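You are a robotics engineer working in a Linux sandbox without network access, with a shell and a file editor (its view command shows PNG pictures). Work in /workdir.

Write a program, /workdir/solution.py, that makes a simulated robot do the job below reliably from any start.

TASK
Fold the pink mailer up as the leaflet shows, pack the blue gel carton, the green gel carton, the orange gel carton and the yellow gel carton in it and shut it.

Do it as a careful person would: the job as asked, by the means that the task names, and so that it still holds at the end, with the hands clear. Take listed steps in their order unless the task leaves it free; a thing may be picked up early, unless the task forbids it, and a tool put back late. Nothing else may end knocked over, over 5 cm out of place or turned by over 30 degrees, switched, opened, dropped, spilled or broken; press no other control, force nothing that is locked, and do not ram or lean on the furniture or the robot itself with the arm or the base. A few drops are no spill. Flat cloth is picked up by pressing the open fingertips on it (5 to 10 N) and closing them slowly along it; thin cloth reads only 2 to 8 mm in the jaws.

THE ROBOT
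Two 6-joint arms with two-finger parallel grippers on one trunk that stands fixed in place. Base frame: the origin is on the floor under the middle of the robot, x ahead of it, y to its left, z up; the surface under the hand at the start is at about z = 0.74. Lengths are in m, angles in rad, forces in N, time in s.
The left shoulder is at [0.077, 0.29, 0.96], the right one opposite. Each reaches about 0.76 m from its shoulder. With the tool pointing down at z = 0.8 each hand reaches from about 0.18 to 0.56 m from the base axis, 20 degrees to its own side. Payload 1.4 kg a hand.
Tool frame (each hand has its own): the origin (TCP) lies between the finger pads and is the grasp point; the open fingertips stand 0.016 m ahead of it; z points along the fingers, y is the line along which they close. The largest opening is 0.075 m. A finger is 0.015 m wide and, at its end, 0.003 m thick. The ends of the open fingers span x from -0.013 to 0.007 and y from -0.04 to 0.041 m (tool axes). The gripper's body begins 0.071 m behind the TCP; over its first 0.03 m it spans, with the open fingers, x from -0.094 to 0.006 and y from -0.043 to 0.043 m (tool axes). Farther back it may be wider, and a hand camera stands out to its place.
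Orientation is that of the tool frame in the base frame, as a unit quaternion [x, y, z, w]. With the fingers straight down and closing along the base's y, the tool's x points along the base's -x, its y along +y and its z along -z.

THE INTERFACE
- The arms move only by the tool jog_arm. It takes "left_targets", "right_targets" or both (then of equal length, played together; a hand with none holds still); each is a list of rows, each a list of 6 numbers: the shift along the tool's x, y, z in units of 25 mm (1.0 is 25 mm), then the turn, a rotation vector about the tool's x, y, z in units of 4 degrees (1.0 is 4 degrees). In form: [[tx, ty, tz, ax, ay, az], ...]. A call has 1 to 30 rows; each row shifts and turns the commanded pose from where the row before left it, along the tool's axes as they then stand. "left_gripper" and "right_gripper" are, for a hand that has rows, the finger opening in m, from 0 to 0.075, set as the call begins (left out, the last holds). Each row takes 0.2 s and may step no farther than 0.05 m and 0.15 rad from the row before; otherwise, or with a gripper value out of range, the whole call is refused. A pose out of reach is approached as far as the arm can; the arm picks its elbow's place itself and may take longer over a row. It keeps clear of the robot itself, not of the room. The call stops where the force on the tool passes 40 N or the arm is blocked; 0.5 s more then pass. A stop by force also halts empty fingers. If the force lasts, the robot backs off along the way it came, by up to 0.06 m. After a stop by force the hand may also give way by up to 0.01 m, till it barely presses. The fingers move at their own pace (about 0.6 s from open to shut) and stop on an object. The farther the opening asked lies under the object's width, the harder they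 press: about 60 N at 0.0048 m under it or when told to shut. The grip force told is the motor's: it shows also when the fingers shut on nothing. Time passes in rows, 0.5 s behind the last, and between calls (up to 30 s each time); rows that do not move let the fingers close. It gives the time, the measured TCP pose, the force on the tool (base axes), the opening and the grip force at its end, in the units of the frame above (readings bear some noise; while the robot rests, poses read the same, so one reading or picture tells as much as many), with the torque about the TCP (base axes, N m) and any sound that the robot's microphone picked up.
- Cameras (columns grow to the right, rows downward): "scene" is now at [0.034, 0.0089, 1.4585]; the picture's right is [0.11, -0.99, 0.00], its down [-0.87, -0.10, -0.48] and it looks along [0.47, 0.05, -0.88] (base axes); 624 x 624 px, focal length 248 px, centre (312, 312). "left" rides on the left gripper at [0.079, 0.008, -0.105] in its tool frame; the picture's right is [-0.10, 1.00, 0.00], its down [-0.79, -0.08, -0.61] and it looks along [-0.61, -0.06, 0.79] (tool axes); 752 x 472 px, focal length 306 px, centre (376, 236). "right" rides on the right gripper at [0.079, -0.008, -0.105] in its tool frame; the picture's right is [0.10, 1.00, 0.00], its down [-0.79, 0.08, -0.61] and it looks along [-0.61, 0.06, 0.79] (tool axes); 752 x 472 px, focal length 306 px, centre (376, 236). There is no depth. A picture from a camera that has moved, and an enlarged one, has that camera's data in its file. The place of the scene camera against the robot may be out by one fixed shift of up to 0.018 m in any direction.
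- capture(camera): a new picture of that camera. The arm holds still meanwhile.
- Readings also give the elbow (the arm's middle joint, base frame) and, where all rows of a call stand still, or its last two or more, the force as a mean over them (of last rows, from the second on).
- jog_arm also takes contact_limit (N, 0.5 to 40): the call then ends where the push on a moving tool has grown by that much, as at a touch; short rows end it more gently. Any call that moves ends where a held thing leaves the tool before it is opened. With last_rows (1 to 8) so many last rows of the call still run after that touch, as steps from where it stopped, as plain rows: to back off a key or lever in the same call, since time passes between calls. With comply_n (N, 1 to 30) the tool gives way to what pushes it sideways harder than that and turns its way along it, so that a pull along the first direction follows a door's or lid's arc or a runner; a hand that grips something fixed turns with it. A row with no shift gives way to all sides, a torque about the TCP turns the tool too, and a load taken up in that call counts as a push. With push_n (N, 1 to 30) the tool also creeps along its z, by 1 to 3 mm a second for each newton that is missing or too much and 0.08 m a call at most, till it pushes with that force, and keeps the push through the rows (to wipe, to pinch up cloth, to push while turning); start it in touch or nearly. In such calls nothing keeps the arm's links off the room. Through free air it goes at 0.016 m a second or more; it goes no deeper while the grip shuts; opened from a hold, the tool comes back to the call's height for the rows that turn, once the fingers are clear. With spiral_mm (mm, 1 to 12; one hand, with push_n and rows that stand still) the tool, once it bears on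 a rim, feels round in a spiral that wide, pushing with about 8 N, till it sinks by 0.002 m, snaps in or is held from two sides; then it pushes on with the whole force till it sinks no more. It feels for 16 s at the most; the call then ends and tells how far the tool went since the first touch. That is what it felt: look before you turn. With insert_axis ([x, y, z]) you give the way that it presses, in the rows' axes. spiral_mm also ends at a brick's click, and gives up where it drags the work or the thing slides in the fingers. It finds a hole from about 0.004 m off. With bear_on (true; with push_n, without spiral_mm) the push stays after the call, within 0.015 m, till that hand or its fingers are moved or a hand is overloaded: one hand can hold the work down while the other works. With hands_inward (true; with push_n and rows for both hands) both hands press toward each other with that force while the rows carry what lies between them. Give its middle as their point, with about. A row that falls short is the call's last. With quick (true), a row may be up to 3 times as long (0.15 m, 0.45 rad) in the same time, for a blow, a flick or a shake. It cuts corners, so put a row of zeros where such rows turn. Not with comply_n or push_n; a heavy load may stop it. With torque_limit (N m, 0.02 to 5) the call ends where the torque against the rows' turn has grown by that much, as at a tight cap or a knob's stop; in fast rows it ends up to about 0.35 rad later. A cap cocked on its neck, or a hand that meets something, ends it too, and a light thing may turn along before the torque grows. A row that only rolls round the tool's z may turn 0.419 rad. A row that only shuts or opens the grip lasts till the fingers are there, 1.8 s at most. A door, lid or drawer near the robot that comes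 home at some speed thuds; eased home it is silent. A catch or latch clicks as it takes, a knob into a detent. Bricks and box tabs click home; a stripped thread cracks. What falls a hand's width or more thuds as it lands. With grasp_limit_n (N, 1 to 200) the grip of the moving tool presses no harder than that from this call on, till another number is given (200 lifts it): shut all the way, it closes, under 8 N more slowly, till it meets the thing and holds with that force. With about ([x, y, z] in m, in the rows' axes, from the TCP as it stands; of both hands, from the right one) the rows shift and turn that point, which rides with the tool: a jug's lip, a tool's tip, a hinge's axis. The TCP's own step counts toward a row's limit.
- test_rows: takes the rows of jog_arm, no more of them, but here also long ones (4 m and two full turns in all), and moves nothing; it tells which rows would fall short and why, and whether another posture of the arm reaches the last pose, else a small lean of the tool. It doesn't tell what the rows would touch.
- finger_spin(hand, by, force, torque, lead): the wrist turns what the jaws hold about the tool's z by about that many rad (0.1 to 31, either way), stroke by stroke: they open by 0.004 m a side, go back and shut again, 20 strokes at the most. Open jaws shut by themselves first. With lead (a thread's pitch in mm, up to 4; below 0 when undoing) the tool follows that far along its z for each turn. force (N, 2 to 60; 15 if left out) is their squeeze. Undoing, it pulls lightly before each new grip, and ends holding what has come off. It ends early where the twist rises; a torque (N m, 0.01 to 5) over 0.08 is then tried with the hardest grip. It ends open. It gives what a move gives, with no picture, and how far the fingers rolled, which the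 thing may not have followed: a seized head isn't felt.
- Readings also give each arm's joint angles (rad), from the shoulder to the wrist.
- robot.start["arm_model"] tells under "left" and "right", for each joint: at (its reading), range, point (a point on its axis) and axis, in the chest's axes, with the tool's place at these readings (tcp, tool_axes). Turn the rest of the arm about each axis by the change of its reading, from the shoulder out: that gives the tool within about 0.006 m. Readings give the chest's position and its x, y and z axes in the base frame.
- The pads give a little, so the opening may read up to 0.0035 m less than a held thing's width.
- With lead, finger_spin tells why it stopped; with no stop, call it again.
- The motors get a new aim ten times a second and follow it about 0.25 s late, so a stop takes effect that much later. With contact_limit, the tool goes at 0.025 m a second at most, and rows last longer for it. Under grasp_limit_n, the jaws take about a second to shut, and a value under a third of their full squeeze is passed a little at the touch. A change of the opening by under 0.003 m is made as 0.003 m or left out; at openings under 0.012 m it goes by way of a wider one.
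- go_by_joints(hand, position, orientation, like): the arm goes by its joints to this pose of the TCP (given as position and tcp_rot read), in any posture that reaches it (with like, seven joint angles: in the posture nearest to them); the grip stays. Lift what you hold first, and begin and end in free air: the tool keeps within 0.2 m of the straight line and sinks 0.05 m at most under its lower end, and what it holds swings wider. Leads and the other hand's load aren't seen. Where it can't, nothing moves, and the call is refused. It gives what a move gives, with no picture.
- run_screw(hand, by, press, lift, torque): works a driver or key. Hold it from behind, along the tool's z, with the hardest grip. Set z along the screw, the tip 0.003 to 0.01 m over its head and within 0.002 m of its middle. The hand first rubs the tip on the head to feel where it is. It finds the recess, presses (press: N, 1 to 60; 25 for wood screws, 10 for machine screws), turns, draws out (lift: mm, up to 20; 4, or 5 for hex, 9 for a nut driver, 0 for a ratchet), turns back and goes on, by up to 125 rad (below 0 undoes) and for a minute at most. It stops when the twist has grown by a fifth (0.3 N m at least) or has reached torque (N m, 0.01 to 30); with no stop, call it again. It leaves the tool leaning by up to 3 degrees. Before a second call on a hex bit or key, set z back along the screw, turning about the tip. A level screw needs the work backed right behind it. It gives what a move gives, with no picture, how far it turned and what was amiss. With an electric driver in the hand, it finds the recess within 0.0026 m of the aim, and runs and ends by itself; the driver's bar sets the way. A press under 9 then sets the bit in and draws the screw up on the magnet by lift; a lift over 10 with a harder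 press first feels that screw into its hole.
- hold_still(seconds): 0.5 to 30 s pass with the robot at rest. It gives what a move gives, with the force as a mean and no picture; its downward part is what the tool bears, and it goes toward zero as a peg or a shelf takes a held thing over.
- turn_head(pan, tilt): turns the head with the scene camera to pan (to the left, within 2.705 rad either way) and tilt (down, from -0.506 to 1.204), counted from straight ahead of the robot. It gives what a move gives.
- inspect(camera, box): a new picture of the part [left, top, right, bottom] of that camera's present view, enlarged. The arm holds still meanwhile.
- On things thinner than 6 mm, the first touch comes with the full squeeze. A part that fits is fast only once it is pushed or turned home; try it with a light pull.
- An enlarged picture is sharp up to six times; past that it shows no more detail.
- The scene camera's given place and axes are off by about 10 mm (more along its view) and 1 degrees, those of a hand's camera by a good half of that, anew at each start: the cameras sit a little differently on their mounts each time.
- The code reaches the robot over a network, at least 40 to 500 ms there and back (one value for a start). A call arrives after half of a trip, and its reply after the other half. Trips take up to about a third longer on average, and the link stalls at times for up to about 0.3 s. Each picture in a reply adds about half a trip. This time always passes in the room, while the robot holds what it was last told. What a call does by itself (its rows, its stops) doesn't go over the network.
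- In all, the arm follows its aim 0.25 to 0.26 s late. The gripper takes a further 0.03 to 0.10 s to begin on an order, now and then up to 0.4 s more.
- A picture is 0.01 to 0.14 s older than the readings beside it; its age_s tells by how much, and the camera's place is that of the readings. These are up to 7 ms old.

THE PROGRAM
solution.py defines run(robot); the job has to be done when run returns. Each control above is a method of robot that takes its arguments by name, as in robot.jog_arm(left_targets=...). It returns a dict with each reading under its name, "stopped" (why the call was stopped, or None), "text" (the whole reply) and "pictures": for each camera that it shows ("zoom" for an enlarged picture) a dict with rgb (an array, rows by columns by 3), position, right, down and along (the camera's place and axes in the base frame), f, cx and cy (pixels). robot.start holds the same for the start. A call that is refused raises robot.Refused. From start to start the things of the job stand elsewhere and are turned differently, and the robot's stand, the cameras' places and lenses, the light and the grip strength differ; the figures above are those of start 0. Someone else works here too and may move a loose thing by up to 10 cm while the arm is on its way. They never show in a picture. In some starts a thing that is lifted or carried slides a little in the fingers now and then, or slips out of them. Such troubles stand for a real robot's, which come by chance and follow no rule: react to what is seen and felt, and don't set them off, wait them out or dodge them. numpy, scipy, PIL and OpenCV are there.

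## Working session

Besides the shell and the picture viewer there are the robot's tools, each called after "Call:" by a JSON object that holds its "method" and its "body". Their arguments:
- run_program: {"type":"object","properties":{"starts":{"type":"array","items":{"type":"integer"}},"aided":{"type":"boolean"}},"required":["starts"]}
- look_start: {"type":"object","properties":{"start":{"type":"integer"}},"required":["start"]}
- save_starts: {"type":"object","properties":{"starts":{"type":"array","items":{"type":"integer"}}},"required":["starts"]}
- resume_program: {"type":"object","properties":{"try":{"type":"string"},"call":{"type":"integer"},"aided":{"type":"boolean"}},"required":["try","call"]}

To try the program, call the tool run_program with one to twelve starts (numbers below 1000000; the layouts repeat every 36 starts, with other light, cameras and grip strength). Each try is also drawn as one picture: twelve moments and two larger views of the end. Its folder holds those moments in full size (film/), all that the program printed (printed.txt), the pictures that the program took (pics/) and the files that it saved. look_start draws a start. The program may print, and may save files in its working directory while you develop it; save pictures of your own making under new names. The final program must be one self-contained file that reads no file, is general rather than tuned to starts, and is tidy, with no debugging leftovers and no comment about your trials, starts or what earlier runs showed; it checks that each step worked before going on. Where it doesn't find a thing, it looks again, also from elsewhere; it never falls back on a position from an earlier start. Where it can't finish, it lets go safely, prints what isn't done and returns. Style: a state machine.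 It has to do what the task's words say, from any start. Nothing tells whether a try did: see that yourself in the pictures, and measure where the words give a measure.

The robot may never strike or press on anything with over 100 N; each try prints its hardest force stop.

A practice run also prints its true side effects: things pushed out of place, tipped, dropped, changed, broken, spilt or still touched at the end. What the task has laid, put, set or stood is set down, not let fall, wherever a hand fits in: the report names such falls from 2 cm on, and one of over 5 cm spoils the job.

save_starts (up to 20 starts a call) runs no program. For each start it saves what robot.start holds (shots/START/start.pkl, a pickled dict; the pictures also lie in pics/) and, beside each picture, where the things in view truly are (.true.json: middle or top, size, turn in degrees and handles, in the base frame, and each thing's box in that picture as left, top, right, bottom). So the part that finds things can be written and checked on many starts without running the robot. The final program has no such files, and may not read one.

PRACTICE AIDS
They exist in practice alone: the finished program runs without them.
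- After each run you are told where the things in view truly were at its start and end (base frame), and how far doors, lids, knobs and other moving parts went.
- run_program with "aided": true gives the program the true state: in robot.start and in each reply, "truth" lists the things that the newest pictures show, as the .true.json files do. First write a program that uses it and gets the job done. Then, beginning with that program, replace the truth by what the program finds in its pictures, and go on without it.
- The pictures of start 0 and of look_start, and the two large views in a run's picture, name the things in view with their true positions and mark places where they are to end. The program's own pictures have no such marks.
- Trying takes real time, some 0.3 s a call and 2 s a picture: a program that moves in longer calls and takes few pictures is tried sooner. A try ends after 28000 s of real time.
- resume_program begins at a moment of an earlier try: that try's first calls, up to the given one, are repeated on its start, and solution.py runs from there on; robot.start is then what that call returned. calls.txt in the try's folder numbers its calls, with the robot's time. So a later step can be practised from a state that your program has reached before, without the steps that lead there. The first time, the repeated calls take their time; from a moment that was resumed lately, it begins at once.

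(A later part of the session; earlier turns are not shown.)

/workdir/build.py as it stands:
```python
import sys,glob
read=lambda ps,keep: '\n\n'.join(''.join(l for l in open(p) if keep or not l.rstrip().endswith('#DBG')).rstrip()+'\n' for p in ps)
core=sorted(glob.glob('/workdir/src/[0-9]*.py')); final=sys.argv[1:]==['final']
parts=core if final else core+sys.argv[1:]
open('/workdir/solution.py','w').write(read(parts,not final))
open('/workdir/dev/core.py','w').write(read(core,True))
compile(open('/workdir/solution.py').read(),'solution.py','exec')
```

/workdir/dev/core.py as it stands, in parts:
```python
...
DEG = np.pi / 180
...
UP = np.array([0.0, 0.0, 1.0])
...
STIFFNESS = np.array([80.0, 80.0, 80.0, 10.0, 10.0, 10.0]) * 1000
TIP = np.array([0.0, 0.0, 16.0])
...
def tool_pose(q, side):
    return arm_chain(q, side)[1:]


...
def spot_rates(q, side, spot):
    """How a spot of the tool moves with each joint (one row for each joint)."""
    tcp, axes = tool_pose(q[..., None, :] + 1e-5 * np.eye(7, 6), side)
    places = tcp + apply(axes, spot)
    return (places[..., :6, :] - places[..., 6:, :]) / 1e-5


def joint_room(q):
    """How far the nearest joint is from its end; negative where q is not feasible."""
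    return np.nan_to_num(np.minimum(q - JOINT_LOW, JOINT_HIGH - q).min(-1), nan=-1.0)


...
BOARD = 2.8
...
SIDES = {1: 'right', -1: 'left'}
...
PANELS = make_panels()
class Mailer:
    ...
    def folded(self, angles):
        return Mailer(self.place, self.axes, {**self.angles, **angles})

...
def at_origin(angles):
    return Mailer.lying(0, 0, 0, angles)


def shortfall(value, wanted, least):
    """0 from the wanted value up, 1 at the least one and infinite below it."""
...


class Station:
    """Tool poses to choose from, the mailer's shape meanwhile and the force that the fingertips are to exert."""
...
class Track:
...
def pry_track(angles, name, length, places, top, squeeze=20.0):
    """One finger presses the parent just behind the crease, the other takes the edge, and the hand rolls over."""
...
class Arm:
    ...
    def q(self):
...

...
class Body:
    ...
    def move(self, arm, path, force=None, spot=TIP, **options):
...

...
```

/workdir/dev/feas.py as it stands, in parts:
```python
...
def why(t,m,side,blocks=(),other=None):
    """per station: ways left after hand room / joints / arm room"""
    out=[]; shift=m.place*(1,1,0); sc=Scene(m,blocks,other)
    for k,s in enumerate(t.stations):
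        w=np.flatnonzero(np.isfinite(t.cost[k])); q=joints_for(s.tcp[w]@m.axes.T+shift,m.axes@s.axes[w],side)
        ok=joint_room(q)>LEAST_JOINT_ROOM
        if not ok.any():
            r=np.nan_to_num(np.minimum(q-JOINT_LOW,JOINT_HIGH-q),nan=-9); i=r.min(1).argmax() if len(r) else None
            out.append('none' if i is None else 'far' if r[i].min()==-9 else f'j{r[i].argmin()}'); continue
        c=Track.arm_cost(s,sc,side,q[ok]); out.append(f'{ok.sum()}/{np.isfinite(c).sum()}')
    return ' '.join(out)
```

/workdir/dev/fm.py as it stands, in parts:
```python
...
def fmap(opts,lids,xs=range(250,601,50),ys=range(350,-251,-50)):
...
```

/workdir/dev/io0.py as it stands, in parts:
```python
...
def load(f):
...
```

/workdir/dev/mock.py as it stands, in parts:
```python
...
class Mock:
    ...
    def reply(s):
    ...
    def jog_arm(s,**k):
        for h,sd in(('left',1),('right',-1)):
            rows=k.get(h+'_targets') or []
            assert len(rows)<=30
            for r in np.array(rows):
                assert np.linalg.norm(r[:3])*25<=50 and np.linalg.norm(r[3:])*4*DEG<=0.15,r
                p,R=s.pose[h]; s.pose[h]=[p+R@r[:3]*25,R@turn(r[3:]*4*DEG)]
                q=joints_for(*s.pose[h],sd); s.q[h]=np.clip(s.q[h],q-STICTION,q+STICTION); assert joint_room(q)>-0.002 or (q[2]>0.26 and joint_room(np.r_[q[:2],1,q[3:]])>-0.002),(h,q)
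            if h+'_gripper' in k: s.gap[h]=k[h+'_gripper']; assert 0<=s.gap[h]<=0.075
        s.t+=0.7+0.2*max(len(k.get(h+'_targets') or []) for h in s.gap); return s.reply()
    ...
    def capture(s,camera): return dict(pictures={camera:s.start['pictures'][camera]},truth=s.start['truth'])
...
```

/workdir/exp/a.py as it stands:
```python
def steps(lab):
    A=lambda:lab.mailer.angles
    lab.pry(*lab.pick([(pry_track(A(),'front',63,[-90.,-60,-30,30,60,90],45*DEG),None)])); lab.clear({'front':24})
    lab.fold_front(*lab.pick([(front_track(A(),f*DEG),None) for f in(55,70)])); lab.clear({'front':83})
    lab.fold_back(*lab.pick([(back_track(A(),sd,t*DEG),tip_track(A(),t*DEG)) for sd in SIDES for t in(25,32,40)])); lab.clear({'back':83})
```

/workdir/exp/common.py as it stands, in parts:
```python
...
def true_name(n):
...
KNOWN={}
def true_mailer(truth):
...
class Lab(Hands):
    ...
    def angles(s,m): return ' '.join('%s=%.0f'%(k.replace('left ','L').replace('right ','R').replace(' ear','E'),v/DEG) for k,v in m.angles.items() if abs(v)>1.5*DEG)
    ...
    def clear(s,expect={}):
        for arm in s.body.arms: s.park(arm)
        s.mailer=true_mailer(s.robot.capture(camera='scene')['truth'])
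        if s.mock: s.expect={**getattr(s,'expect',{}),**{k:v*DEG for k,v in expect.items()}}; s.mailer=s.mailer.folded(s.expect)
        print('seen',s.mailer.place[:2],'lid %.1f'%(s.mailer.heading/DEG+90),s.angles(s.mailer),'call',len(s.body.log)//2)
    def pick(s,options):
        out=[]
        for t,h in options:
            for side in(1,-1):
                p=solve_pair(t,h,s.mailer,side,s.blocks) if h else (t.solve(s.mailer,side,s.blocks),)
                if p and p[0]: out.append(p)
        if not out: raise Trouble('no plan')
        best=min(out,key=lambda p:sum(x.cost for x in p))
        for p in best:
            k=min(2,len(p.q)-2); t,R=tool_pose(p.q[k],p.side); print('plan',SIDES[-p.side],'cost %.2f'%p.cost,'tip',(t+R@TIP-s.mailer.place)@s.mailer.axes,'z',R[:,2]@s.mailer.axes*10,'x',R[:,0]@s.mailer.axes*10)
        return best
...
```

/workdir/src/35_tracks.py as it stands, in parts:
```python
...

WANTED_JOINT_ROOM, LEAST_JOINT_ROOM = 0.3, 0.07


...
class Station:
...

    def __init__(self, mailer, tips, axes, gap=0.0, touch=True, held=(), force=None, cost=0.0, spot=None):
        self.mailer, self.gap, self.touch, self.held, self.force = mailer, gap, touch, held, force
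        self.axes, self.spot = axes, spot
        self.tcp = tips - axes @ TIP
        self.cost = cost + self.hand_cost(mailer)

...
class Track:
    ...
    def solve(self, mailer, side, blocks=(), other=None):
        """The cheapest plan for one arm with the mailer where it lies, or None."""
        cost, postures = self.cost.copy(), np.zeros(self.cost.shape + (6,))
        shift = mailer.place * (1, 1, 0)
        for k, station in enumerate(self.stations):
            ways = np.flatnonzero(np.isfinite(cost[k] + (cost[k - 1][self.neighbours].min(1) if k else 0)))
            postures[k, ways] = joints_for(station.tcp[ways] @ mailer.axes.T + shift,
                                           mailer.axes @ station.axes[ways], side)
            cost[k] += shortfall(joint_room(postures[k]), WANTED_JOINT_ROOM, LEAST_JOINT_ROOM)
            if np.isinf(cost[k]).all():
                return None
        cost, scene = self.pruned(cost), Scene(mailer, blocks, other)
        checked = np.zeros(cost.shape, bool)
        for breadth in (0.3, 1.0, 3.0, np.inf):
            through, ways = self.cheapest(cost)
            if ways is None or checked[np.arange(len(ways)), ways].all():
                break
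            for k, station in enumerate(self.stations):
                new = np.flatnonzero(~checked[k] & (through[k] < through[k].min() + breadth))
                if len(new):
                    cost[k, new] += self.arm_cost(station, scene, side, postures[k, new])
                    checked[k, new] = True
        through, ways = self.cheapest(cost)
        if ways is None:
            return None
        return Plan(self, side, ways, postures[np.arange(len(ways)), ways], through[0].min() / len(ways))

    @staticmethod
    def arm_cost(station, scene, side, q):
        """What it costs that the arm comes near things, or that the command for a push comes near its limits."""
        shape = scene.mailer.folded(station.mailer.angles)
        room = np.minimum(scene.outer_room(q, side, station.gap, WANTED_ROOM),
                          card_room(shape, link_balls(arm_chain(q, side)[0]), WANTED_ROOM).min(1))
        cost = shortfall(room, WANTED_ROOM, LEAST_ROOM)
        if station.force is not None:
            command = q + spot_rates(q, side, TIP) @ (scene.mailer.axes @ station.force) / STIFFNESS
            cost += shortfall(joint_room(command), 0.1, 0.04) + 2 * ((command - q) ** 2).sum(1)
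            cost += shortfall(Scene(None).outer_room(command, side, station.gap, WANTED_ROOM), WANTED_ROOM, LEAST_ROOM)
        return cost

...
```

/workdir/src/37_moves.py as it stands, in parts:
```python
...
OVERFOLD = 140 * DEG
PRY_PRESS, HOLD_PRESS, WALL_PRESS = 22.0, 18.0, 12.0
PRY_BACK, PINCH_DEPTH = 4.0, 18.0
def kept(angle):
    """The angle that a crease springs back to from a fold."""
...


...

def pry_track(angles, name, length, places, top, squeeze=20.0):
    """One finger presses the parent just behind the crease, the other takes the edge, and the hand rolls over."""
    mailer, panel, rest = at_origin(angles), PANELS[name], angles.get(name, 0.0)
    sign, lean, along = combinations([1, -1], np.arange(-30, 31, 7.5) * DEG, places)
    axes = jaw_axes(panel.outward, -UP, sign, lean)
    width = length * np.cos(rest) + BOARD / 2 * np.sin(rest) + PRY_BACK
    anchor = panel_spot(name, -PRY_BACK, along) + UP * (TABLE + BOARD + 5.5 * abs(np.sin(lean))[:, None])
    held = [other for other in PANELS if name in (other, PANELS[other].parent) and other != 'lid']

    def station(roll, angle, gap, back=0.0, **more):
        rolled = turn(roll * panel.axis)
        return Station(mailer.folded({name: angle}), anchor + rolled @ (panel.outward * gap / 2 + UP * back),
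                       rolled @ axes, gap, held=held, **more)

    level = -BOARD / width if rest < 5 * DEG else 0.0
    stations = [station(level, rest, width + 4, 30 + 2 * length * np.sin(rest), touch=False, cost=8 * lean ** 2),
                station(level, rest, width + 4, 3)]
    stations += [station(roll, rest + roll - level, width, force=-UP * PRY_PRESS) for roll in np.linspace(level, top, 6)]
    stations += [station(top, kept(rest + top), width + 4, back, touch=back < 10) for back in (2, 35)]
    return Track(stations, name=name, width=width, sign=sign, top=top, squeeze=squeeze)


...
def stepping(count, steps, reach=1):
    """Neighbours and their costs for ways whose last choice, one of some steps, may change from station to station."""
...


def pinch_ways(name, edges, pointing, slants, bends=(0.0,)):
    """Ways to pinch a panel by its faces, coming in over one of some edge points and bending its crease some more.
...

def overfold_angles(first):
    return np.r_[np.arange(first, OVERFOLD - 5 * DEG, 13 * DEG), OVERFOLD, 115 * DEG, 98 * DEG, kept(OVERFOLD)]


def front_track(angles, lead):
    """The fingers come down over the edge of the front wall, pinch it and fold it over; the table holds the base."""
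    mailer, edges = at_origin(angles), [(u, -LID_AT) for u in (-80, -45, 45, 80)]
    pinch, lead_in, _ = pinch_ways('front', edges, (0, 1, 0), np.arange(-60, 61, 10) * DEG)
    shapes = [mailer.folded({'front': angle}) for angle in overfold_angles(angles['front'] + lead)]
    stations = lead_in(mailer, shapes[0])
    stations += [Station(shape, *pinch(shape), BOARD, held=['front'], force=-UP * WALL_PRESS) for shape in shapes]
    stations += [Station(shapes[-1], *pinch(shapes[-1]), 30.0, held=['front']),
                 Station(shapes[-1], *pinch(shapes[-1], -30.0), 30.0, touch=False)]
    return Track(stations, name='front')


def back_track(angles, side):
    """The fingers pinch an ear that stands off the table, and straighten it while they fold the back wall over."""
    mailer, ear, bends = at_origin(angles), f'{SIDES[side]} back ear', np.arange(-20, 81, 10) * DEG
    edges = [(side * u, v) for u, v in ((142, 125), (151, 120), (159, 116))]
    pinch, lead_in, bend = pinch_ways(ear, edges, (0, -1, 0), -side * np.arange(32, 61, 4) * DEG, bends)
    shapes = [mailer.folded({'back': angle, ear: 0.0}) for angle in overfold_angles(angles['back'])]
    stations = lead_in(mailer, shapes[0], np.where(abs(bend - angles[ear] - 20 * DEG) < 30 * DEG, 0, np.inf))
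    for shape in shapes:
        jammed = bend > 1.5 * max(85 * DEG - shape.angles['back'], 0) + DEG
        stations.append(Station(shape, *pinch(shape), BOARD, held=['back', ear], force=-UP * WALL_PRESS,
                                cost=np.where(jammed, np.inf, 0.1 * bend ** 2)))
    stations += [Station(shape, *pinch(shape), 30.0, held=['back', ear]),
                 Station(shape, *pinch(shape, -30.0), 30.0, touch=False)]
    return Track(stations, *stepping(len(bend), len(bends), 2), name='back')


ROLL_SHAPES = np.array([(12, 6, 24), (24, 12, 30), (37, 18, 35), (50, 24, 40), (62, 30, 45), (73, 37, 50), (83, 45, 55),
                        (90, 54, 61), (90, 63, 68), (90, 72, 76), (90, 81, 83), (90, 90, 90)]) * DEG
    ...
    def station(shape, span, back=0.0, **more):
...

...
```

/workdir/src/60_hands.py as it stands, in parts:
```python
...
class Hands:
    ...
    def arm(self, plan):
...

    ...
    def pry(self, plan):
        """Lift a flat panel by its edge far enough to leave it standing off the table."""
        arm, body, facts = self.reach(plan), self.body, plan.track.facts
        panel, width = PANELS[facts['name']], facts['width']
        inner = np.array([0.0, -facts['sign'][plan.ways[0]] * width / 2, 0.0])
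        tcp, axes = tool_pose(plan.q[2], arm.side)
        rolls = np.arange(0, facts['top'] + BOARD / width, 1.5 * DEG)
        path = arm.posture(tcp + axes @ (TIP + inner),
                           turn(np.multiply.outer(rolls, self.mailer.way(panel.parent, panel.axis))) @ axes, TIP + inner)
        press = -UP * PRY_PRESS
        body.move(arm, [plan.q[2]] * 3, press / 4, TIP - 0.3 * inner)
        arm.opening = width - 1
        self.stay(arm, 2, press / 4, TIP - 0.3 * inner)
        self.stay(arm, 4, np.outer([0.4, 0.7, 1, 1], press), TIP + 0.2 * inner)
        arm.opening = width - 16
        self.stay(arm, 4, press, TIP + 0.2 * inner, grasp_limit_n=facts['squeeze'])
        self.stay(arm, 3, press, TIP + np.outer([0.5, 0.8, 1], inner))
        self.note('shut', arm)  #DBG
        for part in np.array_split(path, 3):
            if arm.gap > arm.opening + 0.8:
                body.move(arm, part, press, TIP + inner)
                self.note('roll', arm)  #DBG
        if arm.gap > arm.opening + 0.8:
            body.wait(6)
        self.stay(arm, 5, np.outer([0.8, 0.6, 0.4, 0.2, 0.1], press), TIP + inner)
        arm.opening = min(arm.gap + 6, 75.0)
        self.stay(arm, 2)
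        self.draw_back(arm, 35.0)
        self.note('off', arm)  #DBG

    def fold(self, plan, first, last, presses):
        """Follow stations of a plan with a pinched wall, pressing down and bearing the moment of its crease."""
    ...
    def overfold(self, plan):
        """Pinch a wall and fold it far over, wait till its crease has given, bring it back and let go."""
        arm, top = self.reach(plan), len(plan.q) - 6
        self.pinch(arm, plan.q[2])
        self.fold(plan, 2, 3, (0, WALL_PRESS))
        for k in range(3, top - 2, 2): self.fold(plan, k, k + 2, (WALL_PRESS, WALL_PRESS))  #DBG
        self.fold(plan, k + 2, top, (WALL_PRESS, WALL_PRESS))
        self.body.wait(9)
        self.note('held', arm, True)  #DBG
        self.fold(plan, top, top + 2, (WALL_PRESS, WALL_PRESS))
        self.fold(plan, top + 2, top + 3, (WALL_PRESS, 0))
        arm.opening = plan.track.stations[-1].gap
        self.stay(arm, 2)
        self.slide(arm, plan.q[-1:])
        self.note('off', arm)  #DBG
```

```bash
cd /workdir && python3 - <<'E'
s=open('src/37_moves.py').read()
s=s.replace('''def overfold_angles(first):
    return np.r_[np.arange(first, OVERFOLD - 5 * DEG, 13 * DEG), OVERFOLD, 115 * DEG, 98 * DEG, kept(OVERFOLD)]''',
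'''def fold_angles(first, last):
    """The angles of a crease on the way to a fold and, in three steps, back to where it then rests."""
    return np.r_[np.linspace(first, last, 2 + int((last - first) / (14 * DEG))), np.linspace(last, kept(last), 4)[1:]]''')
s=s.replace("overfold_angles(angles['front'] + lead)","fold_angles(angles['front'] + lead, OVERFOLD)")
a=s.index("def back_track("); b=s.index("ROLL_SHAPES")
new='''def back_track(angles, side, lead, last):
    """The fingers pinch a back ear that stands off the table, and straighten it while they fold the back wall."""
    mailer, ear, bends = at_origin(angles), f'{SIDES[side]} back ear', np.arange(-20, 71, 10) * DEG
    edges = [(side * u, v) for u, v in ((142, 125), (151, 120), (159, 116), (167, 108), (167, 96))]
    slants = np.r_[32:60:4, 60:101:8] * DEG
    pinch, lead_in, bend = pinch_ways(ear, edges, (0, -1, 0), -side * slants, bends)
    shapes = [mailer.folded({'back': angle, ear: 0.0}) for angle in fold_angles(angles['back'] + lead, last)]
    stations = lead_in(mailer, shapes[0], shortfall(-abs(bend - angles[ear]), -15 * DEG, -45 * DEG))
    for shape in shapes:
        jammed = bend > 4 * max(90 * DEG - shape.angles['back'], 0) + DEG
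        stations.append(Station(shape, *pinch(shape), BOARD, held=['back', ear], force=-UP * WALL_PRESS,
                                cost=np.where(jammed, np.inf, 0.3 * bend ** 2)))
    stations += [Station(shape, *pinch(shape), 30.0, held=['back', ear]),
                 Station(shape, *pinch(shape, -30.0), 30.0, touch=False)]
    return Track(stations, *stepping(len(bend), len(bends), 2), name='back', bend=bend)


'''
s=s[:a]+new+s[b:]
open('src/37_moves.py','w').write(s)
E
python3 build.py; cd dev; cat > f3.py <<'E'
from fm import *
A={**dict.fromkeys(PANELS,0.0),'front':83*DEG}
kw=dict(xs=range(250,451,50),ys=range(300,-151,-50)); L=[-20,0,20,40,60,80]
for th,ear,leads,last in((0,25,(0,),60),(0,25,(0,),82),(30,15,(0,20),130),(45,15,(0,20),130),(45,15,(0,20),120)):
    t0=time.time();T=[(back_track({**A,'back':th*DEG,nm+' back ear':ear*DEG},sd,ld*DEG,last*DEG),None) for sd,nm in SIDES.items() for ld in leads]; print(th,ear,last,[np.isfinite(t.cost[1]).sum() for t,_ in T],time.time()-t0)
    fmap(T,L,**kw)
E
time python3 f3.py
```

```text
0 25 60 [np.int64(333), np.int64(333)] 0.24042844772338867
      lid -20      lid 0        lid 20       lid 40       lid 60       lid 80    
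 450  RRRRRRRRRR   .RRRRRLLLL   LLLLLLLLLL   LLLLLLLLLL   LLLLLLLLLR   LLLLLLLLLL
 400  RRRRRRRRRR   RRRRRRLLLL   LLLLLLLLLL   LLLLLLLLLL   LL....llLL   ...lllllll
 350  RRRRRRRRRR   RRRRRRLLLL   LLLLLLLLLL   LLLLLll...   LL........   ..........
 300  RRRRRRRRRR   RRRRRRLLLL   LLLLLLLLLL   LLL....rrr   L.........   ..........
 250  LLLLLLLLLL   RRRRRRLLLL   LLLRRRRRRR   LL...RRRRR   l.......rr   lllllll...
0 25 82 [np.int64(176), np.int64(176)] 0.2332620620727539
      lid -20      lid 0        lid 20       lid 40       lid 60       lid 80    
 450  .rRRRR....   ..........   .......LLL   ..LLLLLLLL   LLl.......   ..........
 400  RRRRRRRR..   ..........   .....LLLLL   ..LLLLLLLL   LL........   ..........
 350  RRRRRRRRRR   ..........   ..LLLLLLLL   LLLLL.....   L.........   ..........
 300  RRRRRRRRRR   ..RRRRLLLL   .LLLLLLLLL   L.L.......   ..........   ..........
 250  .....rRRR.   RRRRRRLLLL   ....LLLl..   ..........   ..........   ..........
30 15 130 [np.int64(133), np.int64(142), np.int64(133), np.int64(142)] 0.5524930953979492
      lid -20      lid 0        lid 20       lid 40       lid 60       lid 80    
 450  RRRRRRRRRR   ..rRRRLLLL   LLLLLLLLLL   LLLLLLLLLL   L........R   ..........
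 400  RRRRRRRRRR   .RRRRRLLLL   LLLLLLLLLL   LLLLLlLLLL   L.........   ..........
 350  LRRRRRRRRR   RRRRRRLLLL   LLLLLLLLLL   LLL.......   ..........   ..........
 300  LLLLLLLRRR   RLLLLLLRRR   LLLLLLRRRR   ..........   ..........   ..........
 250  lLLLLLLLLL   RRLLLLLRRR   LRRRRRRRRR   ...RrRRRRR   ..........   ..........
45 15 130 [np.int64(153), np.int64(173), np.int64(153), np.int64(173)] 0.5175981521606445
      lid -20      lid 0        lid 20       lid 40       lid 60       lid 80    
 450  LRRRRRRRRR   RRRRRRLLLL   LLLLLLLLLL   LLLLLLLLLL   L......RRR   ..........
 400  LLRRRRRRRR   RRLLLLLRRR   LLLLLLLLLL   LLLLLLLLLR   L.........   ..........
 350  LLRRLLLRRR   RRLLLLLRRR   LLLLLLRRRL   LLL.......   ..........   ..........
 300  LLLLLLLLRR   RLLLLLLRRR   LLLLLRRRRR   .....RRRRr   ..........   ..........
 250  LLLLLLLLLL   LLLLLLLRRR   RRRRRRRRRR   ..rRRRRRRR   ..........   ..........
45 15 120 [np.int64(153), np.int64(173), np.int64(153), np.int64(173)] 0.5072751045227051
      lid -20      lid 0        lid 20       lid 40       lid 60       lid 80    
 450  LRRRRRRRRR   RRRRRRLLLL   LLLLLLLLLL   LLLLLLLLLL   LLL....RRR   ..........
 400  LLRRRRRRRR   RRRRRRLLLL   LLLLLLLLLL   LLLLLLLLLR   L.........   ..........
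 350  LLRRRRRRRR   RRLLLRLLRR   LLLLLLLLLL   LLLL.....r   ..........   ..........
 300  LLLLLLLRRR   RLLLLLLRRR   LLLLLLRRRR   .....RRRRR   ..........   ..........
 250  LLLLLLLLLL   RLLLLLLRRR   RRRRRRRRRR   L.RRRRRRRR   ........rr   ..........
real	2m18.133s
user	2m20.266s
sys	0m0.148s
```

```bash
cd /workdir && awk '{printf "%s:%s:%s ", $1,$2,substr($4,1,3)}' runs/026_start7/calls.txt | cut -c1-1200; python3 - <<'E'
s=open('src/60_hands.py').read()
s=s.replace("""        for k in range(3, top - 2, 2): self.fold(plan, k, k + 2, (WALL_PRESS, WALL_PRESS))  #DBG
        self.fold(plan, k + 2, top, (WALL_PRESS, WALL_PRESS))
""","""        for k in range(3, top, 2):
            self.fold(plan, k, min(k + 2, top), (WALL_PRESS, WALL_PRESS))
""")
open('src/60_hands.py','w').write(s)
s=open('exp/common.py').read()
s=s.replace("'call',len(s.body.log)//2)","'t',s.body.reply['t'])")
s=s.replace("'x',R[:,0]@s.mailer.axes*10)","'x',R[:,0]@s.mailer.axes*10,*(['bend',(p.track.facts['bend'][p.ways]/DEG).round().astype(int)] if 'bend' in p.track.facts else []))")
open('exp/common.py','w').write(s)
open('exp/a.py','w').write('''def steps(lab):
    A=lambda:lab.mailer.angles
    lab.clear({'front':83})
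    p,=lab.pick([(pry_track(A(),'left back ear',62.2,[85.,92,100],48*DEG,15),None)]); lab.pry(p); lab.clear({'left back ear':25})
    lab.overfold(*lab.pick([(back_track(A(),-1,0,62*DEG),None)])); lab.clear({'back':30,'left back ear':15})
    lab.overfold(*lab.pick([(back_track(A(),sd,ld*DEG,135*DEG),None) for sd in SIDES for ld in(0,20)])); lab.clear({'back':83})
''')
E
python3 build.py exp/common.py exp/a.py && python3 dev/mock.py 7 | cut -c1-200| grep -v "^ "
```

```text
1:0.3:cap 2:1.7:go_ 3:2.9:go_ 4:8.2:jog 5:11.5:jog 6:12.0:cap 7:17.9:jog 8:19.7:jog 9:21.0:jog 10:22.4:jog 11:23.9:jog 12:25.2:jog 13:26.9:jog 14:28.6:jog 15:30.3:jog 16:36.9:jog 17:38.5:jog 18:41.7:jog 19:44.9:jog 20:47.9:jog 21:54.8:hol 22:56.8:jog 23:58.2:jog 24:60.2:jog 25:65.9:jog 26:66.3:cap 27:72.9:jog 28:75.1:jog 29:76.6:jog 30:78.0:jog 31:79.5:jog 32:81.0:jog 33:82.9:jog 34:84.9:jog 35:87.9:jog 36:91.9:jog 37:101.8:hol 38:102.3:cap 39:106.9:jog 40:109.3:jog 41:111.0:jog 42:113.4:jog 43:119.2:jog 44:119.9:cap 45:127.9:jog 46:130.4:jog 47:131.9:jog 48:133.5:jog 49:134.8:jog 50:136.2:jog 51:138.2:jog 52:141.4:jog 53:141.9:cap 54:146.9:jog 55:149.7:jog 56:151.1:jog 57:152.4:jog 58:153.9:jog 59:155.3:jog 60:155.8:cap 61:158.0:jog 62:159.4:jog 63:161.8:jog 64:168.4:jog 65:171.2:jog 66:173.8:jog 67:178.8:jog 68:183.4:jog 69:193.4:hol 70:193.9:cap 71:198.5:jog 72:201.0:jog 73:202.6:jog 74:205.0:jog 75:210.7:jog 76:211.1:cap 
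seen [401.8 -69. ] lid 18.5  t 8.0
seen [401.8 -69. ] lid 18.5 front=83 t 8.0
plan right cost 0.24 tip [-134.1   85.     2.1] z [ 0.4  3.8 -9.2] x [ 0.2 -9.2 -3.8]
seen [401.8 -69. ] lid 18.5 front=83 LbackE=25 t 32.5
plan left cost 0.08 tip [-137.3  109.3   18.7] z [ 8.  -3.7 -4.6] x [-3.2 -9.3  1.9] bend [40 40 30 20 20 20 20 20 20 10 10 10 10]
TROUBLE the fingers missed the card
start 7 sim 41 calls 18 cpu 0.4
```

```bash
cd /workdir && sed -i "s/if h+'_gripper' in k: s.gap\[h\]=k\[h+'_gripper'\];/if h+'_gripper' in k: s.gap[h]=k[h+'_gripper'] or 0.0027;/" dev/mock.py && python3 dev/mock.py 7 | cut -c1-200| grep -v "^ " | tail -4
```

```text
seen [401.8 -69. ] lid 18.5 front=83 back=30 LbackE=15 t 69.00000000000001
plan left cost 0.08 tip [-149.2   74.4   34.4] z [ 7.8 -1.4 -6.1] x [-5.3 -6.8 -5.1] bend [ 20  20  20  10   0   0   0 -20 -20 -20 -20   0   0   0   0]
seen [401.8 -69. ] lid 18.5 front=83 back=83 LbackE=15 t 113.0
start 7 sim 113 calls 40 cpu 1.1
```

Call:
{"method": "resume_program", "body": {"try": "026_start7", "call": 44, "aided": true}}

```text
start 7: the program ran to its end; ended at 159 s after 18 calls; force stops 0; side effects: box left back ear is still touched; picture: runs/027_start7/film.png
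truly, at the start (base frame, m): pink mailer middle [0.402, -0.069, 0.741], turned -71.0 degrees; blue gel carton middle [0.419, -0.454, 0.766], turned -90.0 degrees; pink mailer inside top [0.406, -0.068, 0.743], turned -71.0 degrees; green gel carton middle [0.489, -0.457, 0.766], turned -95.0 degrees; orange gel carton middle [0.559, -0.461, 0.766], turned -92.0 degrees; yellow gel carton middle [0.629, -0.465, 0.766], turned -96.0 degrees; pink mailer front wall middle [0.309, -0.1, 0.741], turned to 0.0 degrees (shut 90.0, open 0.0); pink mailer left front ear middle [0.267, 0.028, 0.741], turned to -0.0 degrees (shut 90.0, open 0.0); pink mailer left outer wall middle [0.357, 0.064, 0.741], turned to 0.0 degrees (shut 90.0, open 0.0); pink mailer left wall top middle [0.346, 0.097, 0.741], turned to 0.0 degrees (shut 90.0, open 0.0); pink mailer left inner wall middle [0.335, 0.129, 0.741], turned to 0.0 degrees (shut 90.0, open 0.0); pink mailer right front ear middle [0.353, -0.227, 0.741], turned to -0.0 degrees (shut 90.0, open 0.0); pink mailer back wall middle [0.495, -0.038, 0.741], turned to -0.0 degrees (shut 90.0, open 0.0); pink mailer left back ear middle [0.451, 0.09, 0.741], turned to 0.0 degrees (shut 90.0, open 0.0); pink mailer right outer wall middle [0.446, -0.202, 0.741], turned to 0.0 degrees (shut 90.0, open 0.0); pink mailer right wall top middle [0.458, -0.235, 0.741], turned to 0.0 degrees (shut 90.0, open 0.0)
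truly, at the end (base frame, m): pink mailer middle [0.401, -0.064, 0.742], turned -70.0 degrees; blue gel carton middle [0.419, -0.454, 0.766], turned -90.0 degrees; pink mailer inside top [0.404, -0.062, 0.743], turned -70.0 degrees; green gel carton middle [0.489, -0.457, 0.766], turned -95.0 degrees; orange gel carton middle [0.559, -0.461, 0.766], turned -92.0 degrees; yellow gel carton middle [0.629, -0.465, 0.766], turned -96.0 degrees; pink mailer left back ear middle [0.445, 0.096, 0.747], turned to 10.0 degrees (shut 90.0, open 0.0); pink mailer left outer wall middle [0.353, 0.068, 0.742], turned to 0.1 degrees (shut 90.0, open 0.0); pink mailer left wall top middle [0.341, 0.101, 0.742], turned to 0.0 degrees (shut 90.0, open 0.0); pink mailer left inner wall middle [0.329, 0.133, 0.742], turned to -0.0 degrees (shut 90.0, open 0.0); pink mailer left lid wing middle [0.543, 0.117, 0.742], turned to 0.4 degrees (shut 90.0, open 0.0); pink mailer back wall middle [0.493, -0.03, 0.741], turned to -0.0 degrees (shut 90.0, open 0.0); pink mailer left front ear middle [0.288, 0.039, 0.771], turned to -1.2 degrees (shut 90.0, open 0.0); pink mailer lid middle [0.583, 0.003, 0.741], turned to 0.0 degrees (shut 90.0, open 0.0); pink mailer front wall middle [0.335, -0.088, 0.773], turned to 83.5 degrees (shut 90.0, open 0.0); pink mailer tuck flap middle [0.67, 0.035, 0.742], turned to 0.0 degrees (shut 90.0, open 0.0)
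truly, parts that move: pink mailer front wall turns from 90 (shut) to 0 (open) degrees: 0 at the start, 0 to 140.8 on the way, 83.5 at the end; pink mailer left front ear turns from 90 (shut) to 0 (open) degrees: -0 at the start, -9.6 to -0 on the way, -1.2 at the end; pink mailer left outer wall turns from 90 (shut) to 0 (open) degrees: 0 at the start, 0 to 0.4 on the way, 0.1 at the end; pink mailer left wall top turns from 90 (shut) to 0 (open) degrees: 0 at the start, 0 to 0 on the way, 0 at the end; pink mailer left inner wall turns from 90 (shut) to 0 (open) degrees: 0 at the start, 0 to 0 on the way, -0 at the end; pink mailer right front ear turns from 90 (shut) to 0 (open) degrees: -0 at the start, -9.6 to -0 on the way, -1.2 at the end; pink mailer back wall turns from 90 (shut) to 0 (open) degrees: -0 at the start, -0 to 2.5 on the way, -0 at the end; pink mailer left back ear turns from 90 (shut) to 0 (open) degrees: 0 at the start, 0 to 17 on the way, 10 at the end
seen [401. -66.] lid 20.0  t 123.2
seen [401. -66.] lid 20.0  t 123.2
plan right cost 0.24 tip [-134.1   85.     2.1] z [ 0.4  3.8 -9.2] x [ 0.2 -9.2 -3.8]
 shut    r t151 gap 61.2 lag -4 -5 -2 rot -1 1 0 F -2 0 24 | front=84 | moved -1 -1 1 -0
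 roll    r t154 gap 60.0 lag -2 -6 -3 rot -1 -0 0 F -2 3 20 | front=84 LbackE=17 | moved -1 -1 1 -0
TROUBLE the arm was stopped: stopped in row 11 (right hand): the arm was blocked (hand on something outside); the commanded pose is now the measured one
```

```bash
cd /workdir && python3 dev/lg.py 027 20; python3 dev/lg.py 026 45; python3 - <<'E'
import sys,glob,pickle; sys.path.insert(0,'/workdir/dev')
from core import *
np.set_printoptions(suppress=True,precision=1,linewidth=200)
L=pickle.load(open(glob.glob('/workdir/runs/027*/**/log.pkl',recursive=True)[0],'rb'))
for n,c,r,t,st in L[-10:]:
    if n=='right': print(t,c/DEG,r/DEG,tool_pose(c,-1)[0],tool_pose(r,-1)[0])
E
```

```text
right 137 off 21 [-0.8  1.1  1.5 -1.4 -1.1 -0.1] 
right 138 off 23 [-0.9  1.3  1.3 -1.1 -1.3 -0.1] 
right 140 off 43 [-0.6  2.8  2.1  0.7  0.  -0.6] 
right 141 off 43 [-0.5  2.8  2.1  0.5  0.1 -0.5] 
right 143 off 124 [-0.5  8.6  4.5  4.8  2.2  0.1] 
right 150 off 124 [-0.6  8.6  4.4  4.8  2.3  0.1] 
right 151 off 118 [-0.5  8.4  4.4  3.3  4.9  1.3] 
right 154 off 122 [-0.5  7.2  4.7  7.2 -0.1  0.6] 
right 158 off 144 [-0.6  7.6  4.6 11.8 -6.  -1. ] stopped in row 11 (right hand): the arm was blocked (hand on something
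left 30 off 72 [ 0.2  6.3  2.8  2.6 -1.5 -0. ] 
left 37 off 72 [ 0.6  6.1  3.2  2.2 -1.3 -0.1] 
left 38 off 76 [ 0.6  6.2  3.1  2.9 -4.3 -1. ] 
left 42 off 67 [0.9 6.2 3.  1.4 0.7 0.2] 
left 45 off 62 [ 0.9  6.4  2.  -2.5  5.7  1.7] 
left 48 off 75 [ 0.8  6.3  1.5 -8.1  9.5  2.8] 
left 55 off 75 [ 0.8  6.2  1.5 -8.2  9.6  2.8] 
left 85 off 75 [ 0.1  4.   1.9  8.2 -2.3 -1.8] 
left 88 off 61 [0.  3.7 1.8 5.8 2.5 0.8] 
left 92 off 55 [ 0.5  3.9  1.  -1.1  7.4  2.2] 
left 102 off 54 [ 0.5  3.7  1.2 -1.   7.3  2.2] 
left 107 off 57 [-0.3  2.5  2.5  5.1  2.8  0.7] 
left 183 off 58 [-1.1  2.2  1.4  7.   1.1 -1.6] 
left 193 off 58 [-1.   2.2  1.4  7.2  1.  -1.6] 
143.0 [47.4 71.2 65.9 41.4 -6.6 24.5] [47.9 62.6 61.4 36.6 -8.8 24.4] [363.4  28.2 664. ] [422.9  90.5 753.2]
149.5 [47.4 71.2 65.9 41.4 -6.6 24.5] [48.  62.6 61.5 36.6 -8.9 24.4] [363.4  28.2 664. ] [422.2  90.8 752.9]
151.2 [47.4 71.  65.7 39.8 -3.8 25.8] [47.9 62.6 61.3 36.5 -8.7 24.5] [363.2  41.2 665.4] [423.5  91.6 753.8]
154.5 [41.9 61.9 81.6 29.3  6.6 25.7] [42.4 54.7 76.9 22.1  6.7 25.1] [360.3  20.2 682.9] [424.1  83.8 764.5]
158.3 [36.  58.6 92.1 18.6 17.3 26.6] [36.6 51.  87.5  6.8 23.3 27.6] [360.1   2.5 682.9] [430.8  81.  780.6]
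```

```bash
cd /workdir
python3 - <<'E'
s=open('src/35_tracks.py').read()
s=s.replace("force=None, cost=0.0, spot=None):","force=None, cost=0.0, spot=TIP):")
s=s.replace("""            command = q + spot_rates(q, side, TIP) @ (scene.mailer.axes @ station.force) / STIFFNESS
            cost += shortfall(joint_room(command), 0.1, 0.04) + 2 * ((command - q) ** 2).sum(1)
""","""            command = q + spot_rates(q, side, station.spot[ways, None]) @ (shape.axes @ station.force) / STIFFNESS
            cost += shortfall(joint_room(command), 0.1, 0.04) + shortfall(-abs(command - q).max(1), -0.07, -MOST_STRAIN)
""")
s=s.replace("self.axes, self.spot = axes, spot","self.axes, self.spot = axes, np.broadcast_to(spot, (len(axes), 3))")
s=s.replace("self.arm_cost(station, scene, side, postures[k, new])","self.arm_cost(station, new, scene, side, postures[k, new])")
s=s.replace("def arm_cost(station, scene, side, q):","def arm_cost(station, ways, scene, side, q):")
s=s.replace("WANTED_JOINT_ROOM, LEAST_JOINT_ROOM = 0.3, 0.07\n","WANTED_JOINT_ROOM, LEAST_JOINT_ROOM, MOST_STRAIN = 0.3, 0.07, 0.16\n")
open('src/35_tracks.py','w').write(s)
s=open('dev/feas.py').read()
s=s.replace("Track.arm_cost(s,sc,side,q[ok])","Track.arm_cost(s,w[ok],sc,side,q[ok])"); open('dev/feas.py','w').write(s)
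s=open('src/37_moves.py').read()
s=s.replace("PRY_PRESS, HOLD_PRESS, WALL_PRESS = 22.0, 18.0, 12.0","HOLD_PRESS, WALL_PRESS = 18.0, 12.0")
s=s.replace('''def pry_track(''','''def pry_press(squeeze, roll):
    """How hard the inner finger has to press; less once the rising panel keeps it from sliding."""
    return (squeeze + 2.5) * np.interp(roll, [20 * DEG, 45 * DEG], [1.0, 0.72])


def pry_track(''')
s=s.replace("""    stations += [station(roll, rest + roll - level, width, force=-UP * PRY_PRESS) for roll in np.linspace(level, top, 6)]
""","""    inner = np.outer(sign, (0, -width / 2, 0))
    stations += [station(roll, rest + roll - level, width, force=-UP * pry_press(squeeze, roll), spot=TIP + inner)
                 for roll in np.linspace(level, top, 6)]
""")
s=s.replace("sign=sign, top=top","inner=inner, top=top")
open('src/37_moves.py','w').write(s)
s=open('src/60_hands.py').read()
s=s.replace("""        panel, width = PANELS[facts['name']], facts['width']
        inner = np.array([0.0, -facts['sign'][plan.ways[0]] * width / 2, 0.0])
""","""        panel, width, inner = PANELS[facts['name']], facts['width'], facts['inner'][plan.ways[0]]
""")
s=s.replace("        press = -UP * PRY_PRESS\n","        presses = np.outer(pry_press(facts['squeeze'], rolls), -UP)\n        press = presses[0]\n")
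s=s.replace("""        for part in np.array_split(path, 3):
            if arm.gap > arm.opening + 0.8:
                body.move(arm, part, press, TIP + inner)
""","""        for part in np.array_split(np.arange(len(path)), 3):
            if arm.gap > arm.opening + 0.8:
                body.move(arm, path[part], presses[part], TIP + inner)
                press = presses[part[-1]]
""")
open('src/60_hands.py','w').write(s)
s=open('exp/common.py').read()
s=s.replace("""        s.mailer=true_mailer(s.robot.capture(camera='scene')['truth'])
""","""        tr=s.robot.capture(camera='scene')['truth']; s.mailer=true_mailer(tr); seen={t['name'] for t in tr}
        guess={k:v for k,v in expect.items() if true_name(k) not in seen}
        for k,v in guess.items(): KNOWN[true_name(k)]={'now':v}
        s.mailer=s.mailer.folded({k:v*DEG for k,v in guess.items()})
""").replace("s.angles(s.mailer),'t',","s.angles(s.mailer),*(['guessed',list(guess)] if guess else []),'t',")
open('exp/common.py','w').write(s)
s=open('exp/a.py').read().replace("48*DEG,15","48*DEG,12"); open('exp/a.py','w').write(s)
E
python3 build.py exp/common.py exp/a.py && python3 dev/mock.py 7 | cut -c1-200| grep -v "^ "
```

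```text
seen [401.8 -69. ] lid 18.5  t 8.0
seen [401.8 -69. ] lid 18.5 front=83 t 8.0
plan right cost 0.22 tip [-134.1   92.     2.1] z [ 0.4  3.8 -9.2] x [ 0.2 -9.2 -3.8]
seen [401.8 -69. ] lid 18.5 front=83 LbackE=25 t 32.5
plan left cost 0.38 tip [-128.2   87.    40.2] z [ 4.3 -5.  -7.5] x [-2.5 -8.7  4.3] bend [40 50 60 70 70 60 40 20 30 50 60 60 60]
seen [401.8 -69. ] lid 18.5 front=83 back=30 LbackE=15 t 72.19999999999999
TROUBLE no plan
start 7 sim 72 calls 27 cpu 1.2
```

Call:
{"method": "resume_program", "body": {"try": "026_start7", "call": 44, "aided": true}}

```text
start 7: the program ran to its end; ended at 232 s after 43 calls; force stops 0; side effects: none; picture: runs/028_start7/film.png
truly, at the start (base frame, m): pink mailer middle [0.402, -0.069, 0.741], turned -71.0 degrees; blue gel carton middle [0.419, -0.454, 0.766], turned -90.0 degrees; pink mailer inside top [0.406, -0.068, 0.743], turned -71.0 degrees; green gel carton middle [0.489, -0.457, 0.766], turned -95.0 degrees; orange gel carton middle [0.559, -0.461, 0.766], turned -92.0 degrees; yellow gel carton middle [0.629, -0.465, 0.766], turned -96.0 degrees; pink mailer front wall middle [0.309, -0.1, 0.741], turned to 0.0 degrees (shut 90.0, open 0.0); pink mailer left front ear middle [0.267, 0.028, 0.741], turned to -0.0 degrees (shut 90.0, open 0.0); pink mailer left outer wall middle [0.357, 0.064, 0.741], turned to 0.0 degrees (shut 90.0, open 0.0); pink mailer left wall top middle [0.346, 0.097, 0.741], turned to 0.0 degrees (shut 90.0, open 0.0); pink mailer left inner wall middle [0.335, 0.129, 0.741], turned to 0.0 degrees (shut 90.0, open 0.0); pink mailer right front ear middle [0.353, -0.227, 0.741], turned to -0.0 degrees (shut 90.0, open 0.0); pink mailer back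 wall middle [0.495, -0.038, 0.741], turned to -0.0 degrees (shut 90.0, open 0.0); pink mailer left back ear middle [0.451, 0.09, 0.741], turned to 0.0 degrees (shut 90.0, open 0.0); pink mailer right outer wall middle [0.446, -0.202, 0.741], turned to 0.0 degrees (shut 90.0, open 0.0); pink mailer right wall top middle [0.458, -0.235, 0.741], turned to 0.0 degrees (shut 90.0, open 0.0)
truly, at the end (base frame, m): pink mailer middle [0.4, -0.07, 0.742], turned -66.0 degrees; blue gel carton middle [0.419, -0.454, 0.766], turned -90.0 degrees; pink mailer inside top [0.403, -0.068, 0.743], turned -66.0 degrees; green gel carton middle [0.489, -0.457, 0.766], turned -95.0 degrees; orange gel carton middle [0.559, -0.461, 0.766], turned -92.0 degrees; yellow gel carton middle [0.629, -0.465, 0.766], turned -96.0 degrees; carton board middle [0.524, -0.459, 0.744], turned -93.0 degrees; pink mailer right front ear middle [0.389, -0.221, 0.771], turned to -1.1 degrees (shut 90.0, open 0.0)
truly, parts that move: pink mailer front wall turns from 90 (shut) to 0 (open) degrees: 0 at the start, 0 to 83.6 on the way, 83.3 at the end; pink mailer left front ear turns from 90 (shut) to 0 (open) degrees: -0 at the start, -1.2 to -0 on the way, -1.2 at the end; pink mailer left outer wall turns from 90 (shut) to 0 (open) degrees: 0 at the start, 0 to 0.4 on the way, 0.3 at the end; pink mailer left wall top turns from 90 (shut) to 0 (open) degrees: 0 at the start, 0 to 0 on the way, 0 at the end; pink mailer left inner wall turns from 90 (shut) to 0 (open) degrees: 0 at the start, 0 to 0 on the way, -0 at the end; pink mailer right front ear turns from 90 (shut) to 0 (open) degrees: -0 at the start, -1.2 to -0 on the way, -1.1 at the end; pink mailer back wall turns from 90 (shut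) to 0 (open) degrees: -0 at the start, -0 to 61.9 on the way, 29.7 at the end; pink mailer left back ear turns from 90 (shut) to 0 (open) degrees: 0 at the start, 0 to 69.5 on the way, 36.3 at the end
seen [401. -66.] lid 20.0  t 123.2
seen [401. -66.] lid 20.0 front=83 guessed ['front'] t 123.2
plan right cost 0.21 tip [-134.1   85.     2.1] z [ 0.4  3.8 -9.2] x [ 0.2 -9.2 -3.8]
 shut    r t151 gap 60.0 lag -5 -2 1 rot -0 1 0 F -2 0 16 | front=84 | moved -1 0 1 0
 roll    r t155 gap 58.5 lag -3 -1 1 rot 0 0 0 F -3 4 13 | front=84 LbackE=17 | moved -1 0 1 0
 roll    r t158 gap 56.6 lag -1 1 0 rot 0 -0 0 F -2 4 11 | front=84 LbackE=34 | moved -1 0 1 0
 roll    r t161 gap 53.6 lag -2 1 0 rot 0 -0 0 F -0 1 12 | front=84 LbackE=50 | moved -1 0 1 1
 off     r t174 gap 56.6 lag -1 -0 -3 rot -0 -0 -0 F -1 7 -4 | front=84 LbackE=27 | moved 0 0 1 0
seen [401. -66.] lid 20.0 front=84 LbackE=25 guessed ['left back ear'] t 179.6
plan left cost 0.37 tip [-128.2   87.    40.2] z [ 4.3 -5.  -7.5] x [-2.5 -8.7  4.3] bend [50 50 60 70 70 60 40 20 30 50 60 60 60]
 pinch   l t195 gap 2.3 lag 0 -1 1 rot -0 -0 0 F -3 -6 1 | front=83 LbackE=59 | moved 1 1 3 2
 fold 12 l t198 gap 2.3 lag -2 2 -6 rot 0 1 0 F -1 -0 10 | front=83 back=13 LbackE=70 | moved 1 2 1 2
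 fold 37 l t201 gap 2.3 lag -4 -0 -4 rot -0 1 0 F 2 4 10 | front=83 back=38 LbackE=59 | moved 1 2 -0 2
 fold 62 l t206 gap 2.3 lag -3 -1 -3 rot 0 1 0 F -0 -1 14 | front=83 back=62 LbackE=17 | moved 1 2 1 2
 held    l t216 gap 2.3 lag -3 -0 -3 rot 0 1 0 F 0 -1 14 | front=83 back=62 LbackE=17 | moved 1 2 1 2
 fold 43 l t220 gap 2.3 lag -4 -1 -4 rot -0 1 0 F -4 -2 12 | front=83 back=43 LbackE=48 | moved 1 2 1 2
 fold 33 l t223 gap 2.3 lag -0 -2 -2 rot -0 -0 0 F -4 -4 0 | front=83 back=34 LbackE=58 | moved 1 -0 1 2
 off     l t226 gap 30.0 lag -2 -1 -3 rot -0 0 0 F 4 4 -3 | front=83 back=30 LbackE=36 | moved 3 -2 1 4
seen [400. -70.] lid 24.0 front=83 back=30 LbackE=15 guessed ['back', 'left back ear'] t 231.3
TROUBLE no plan
```

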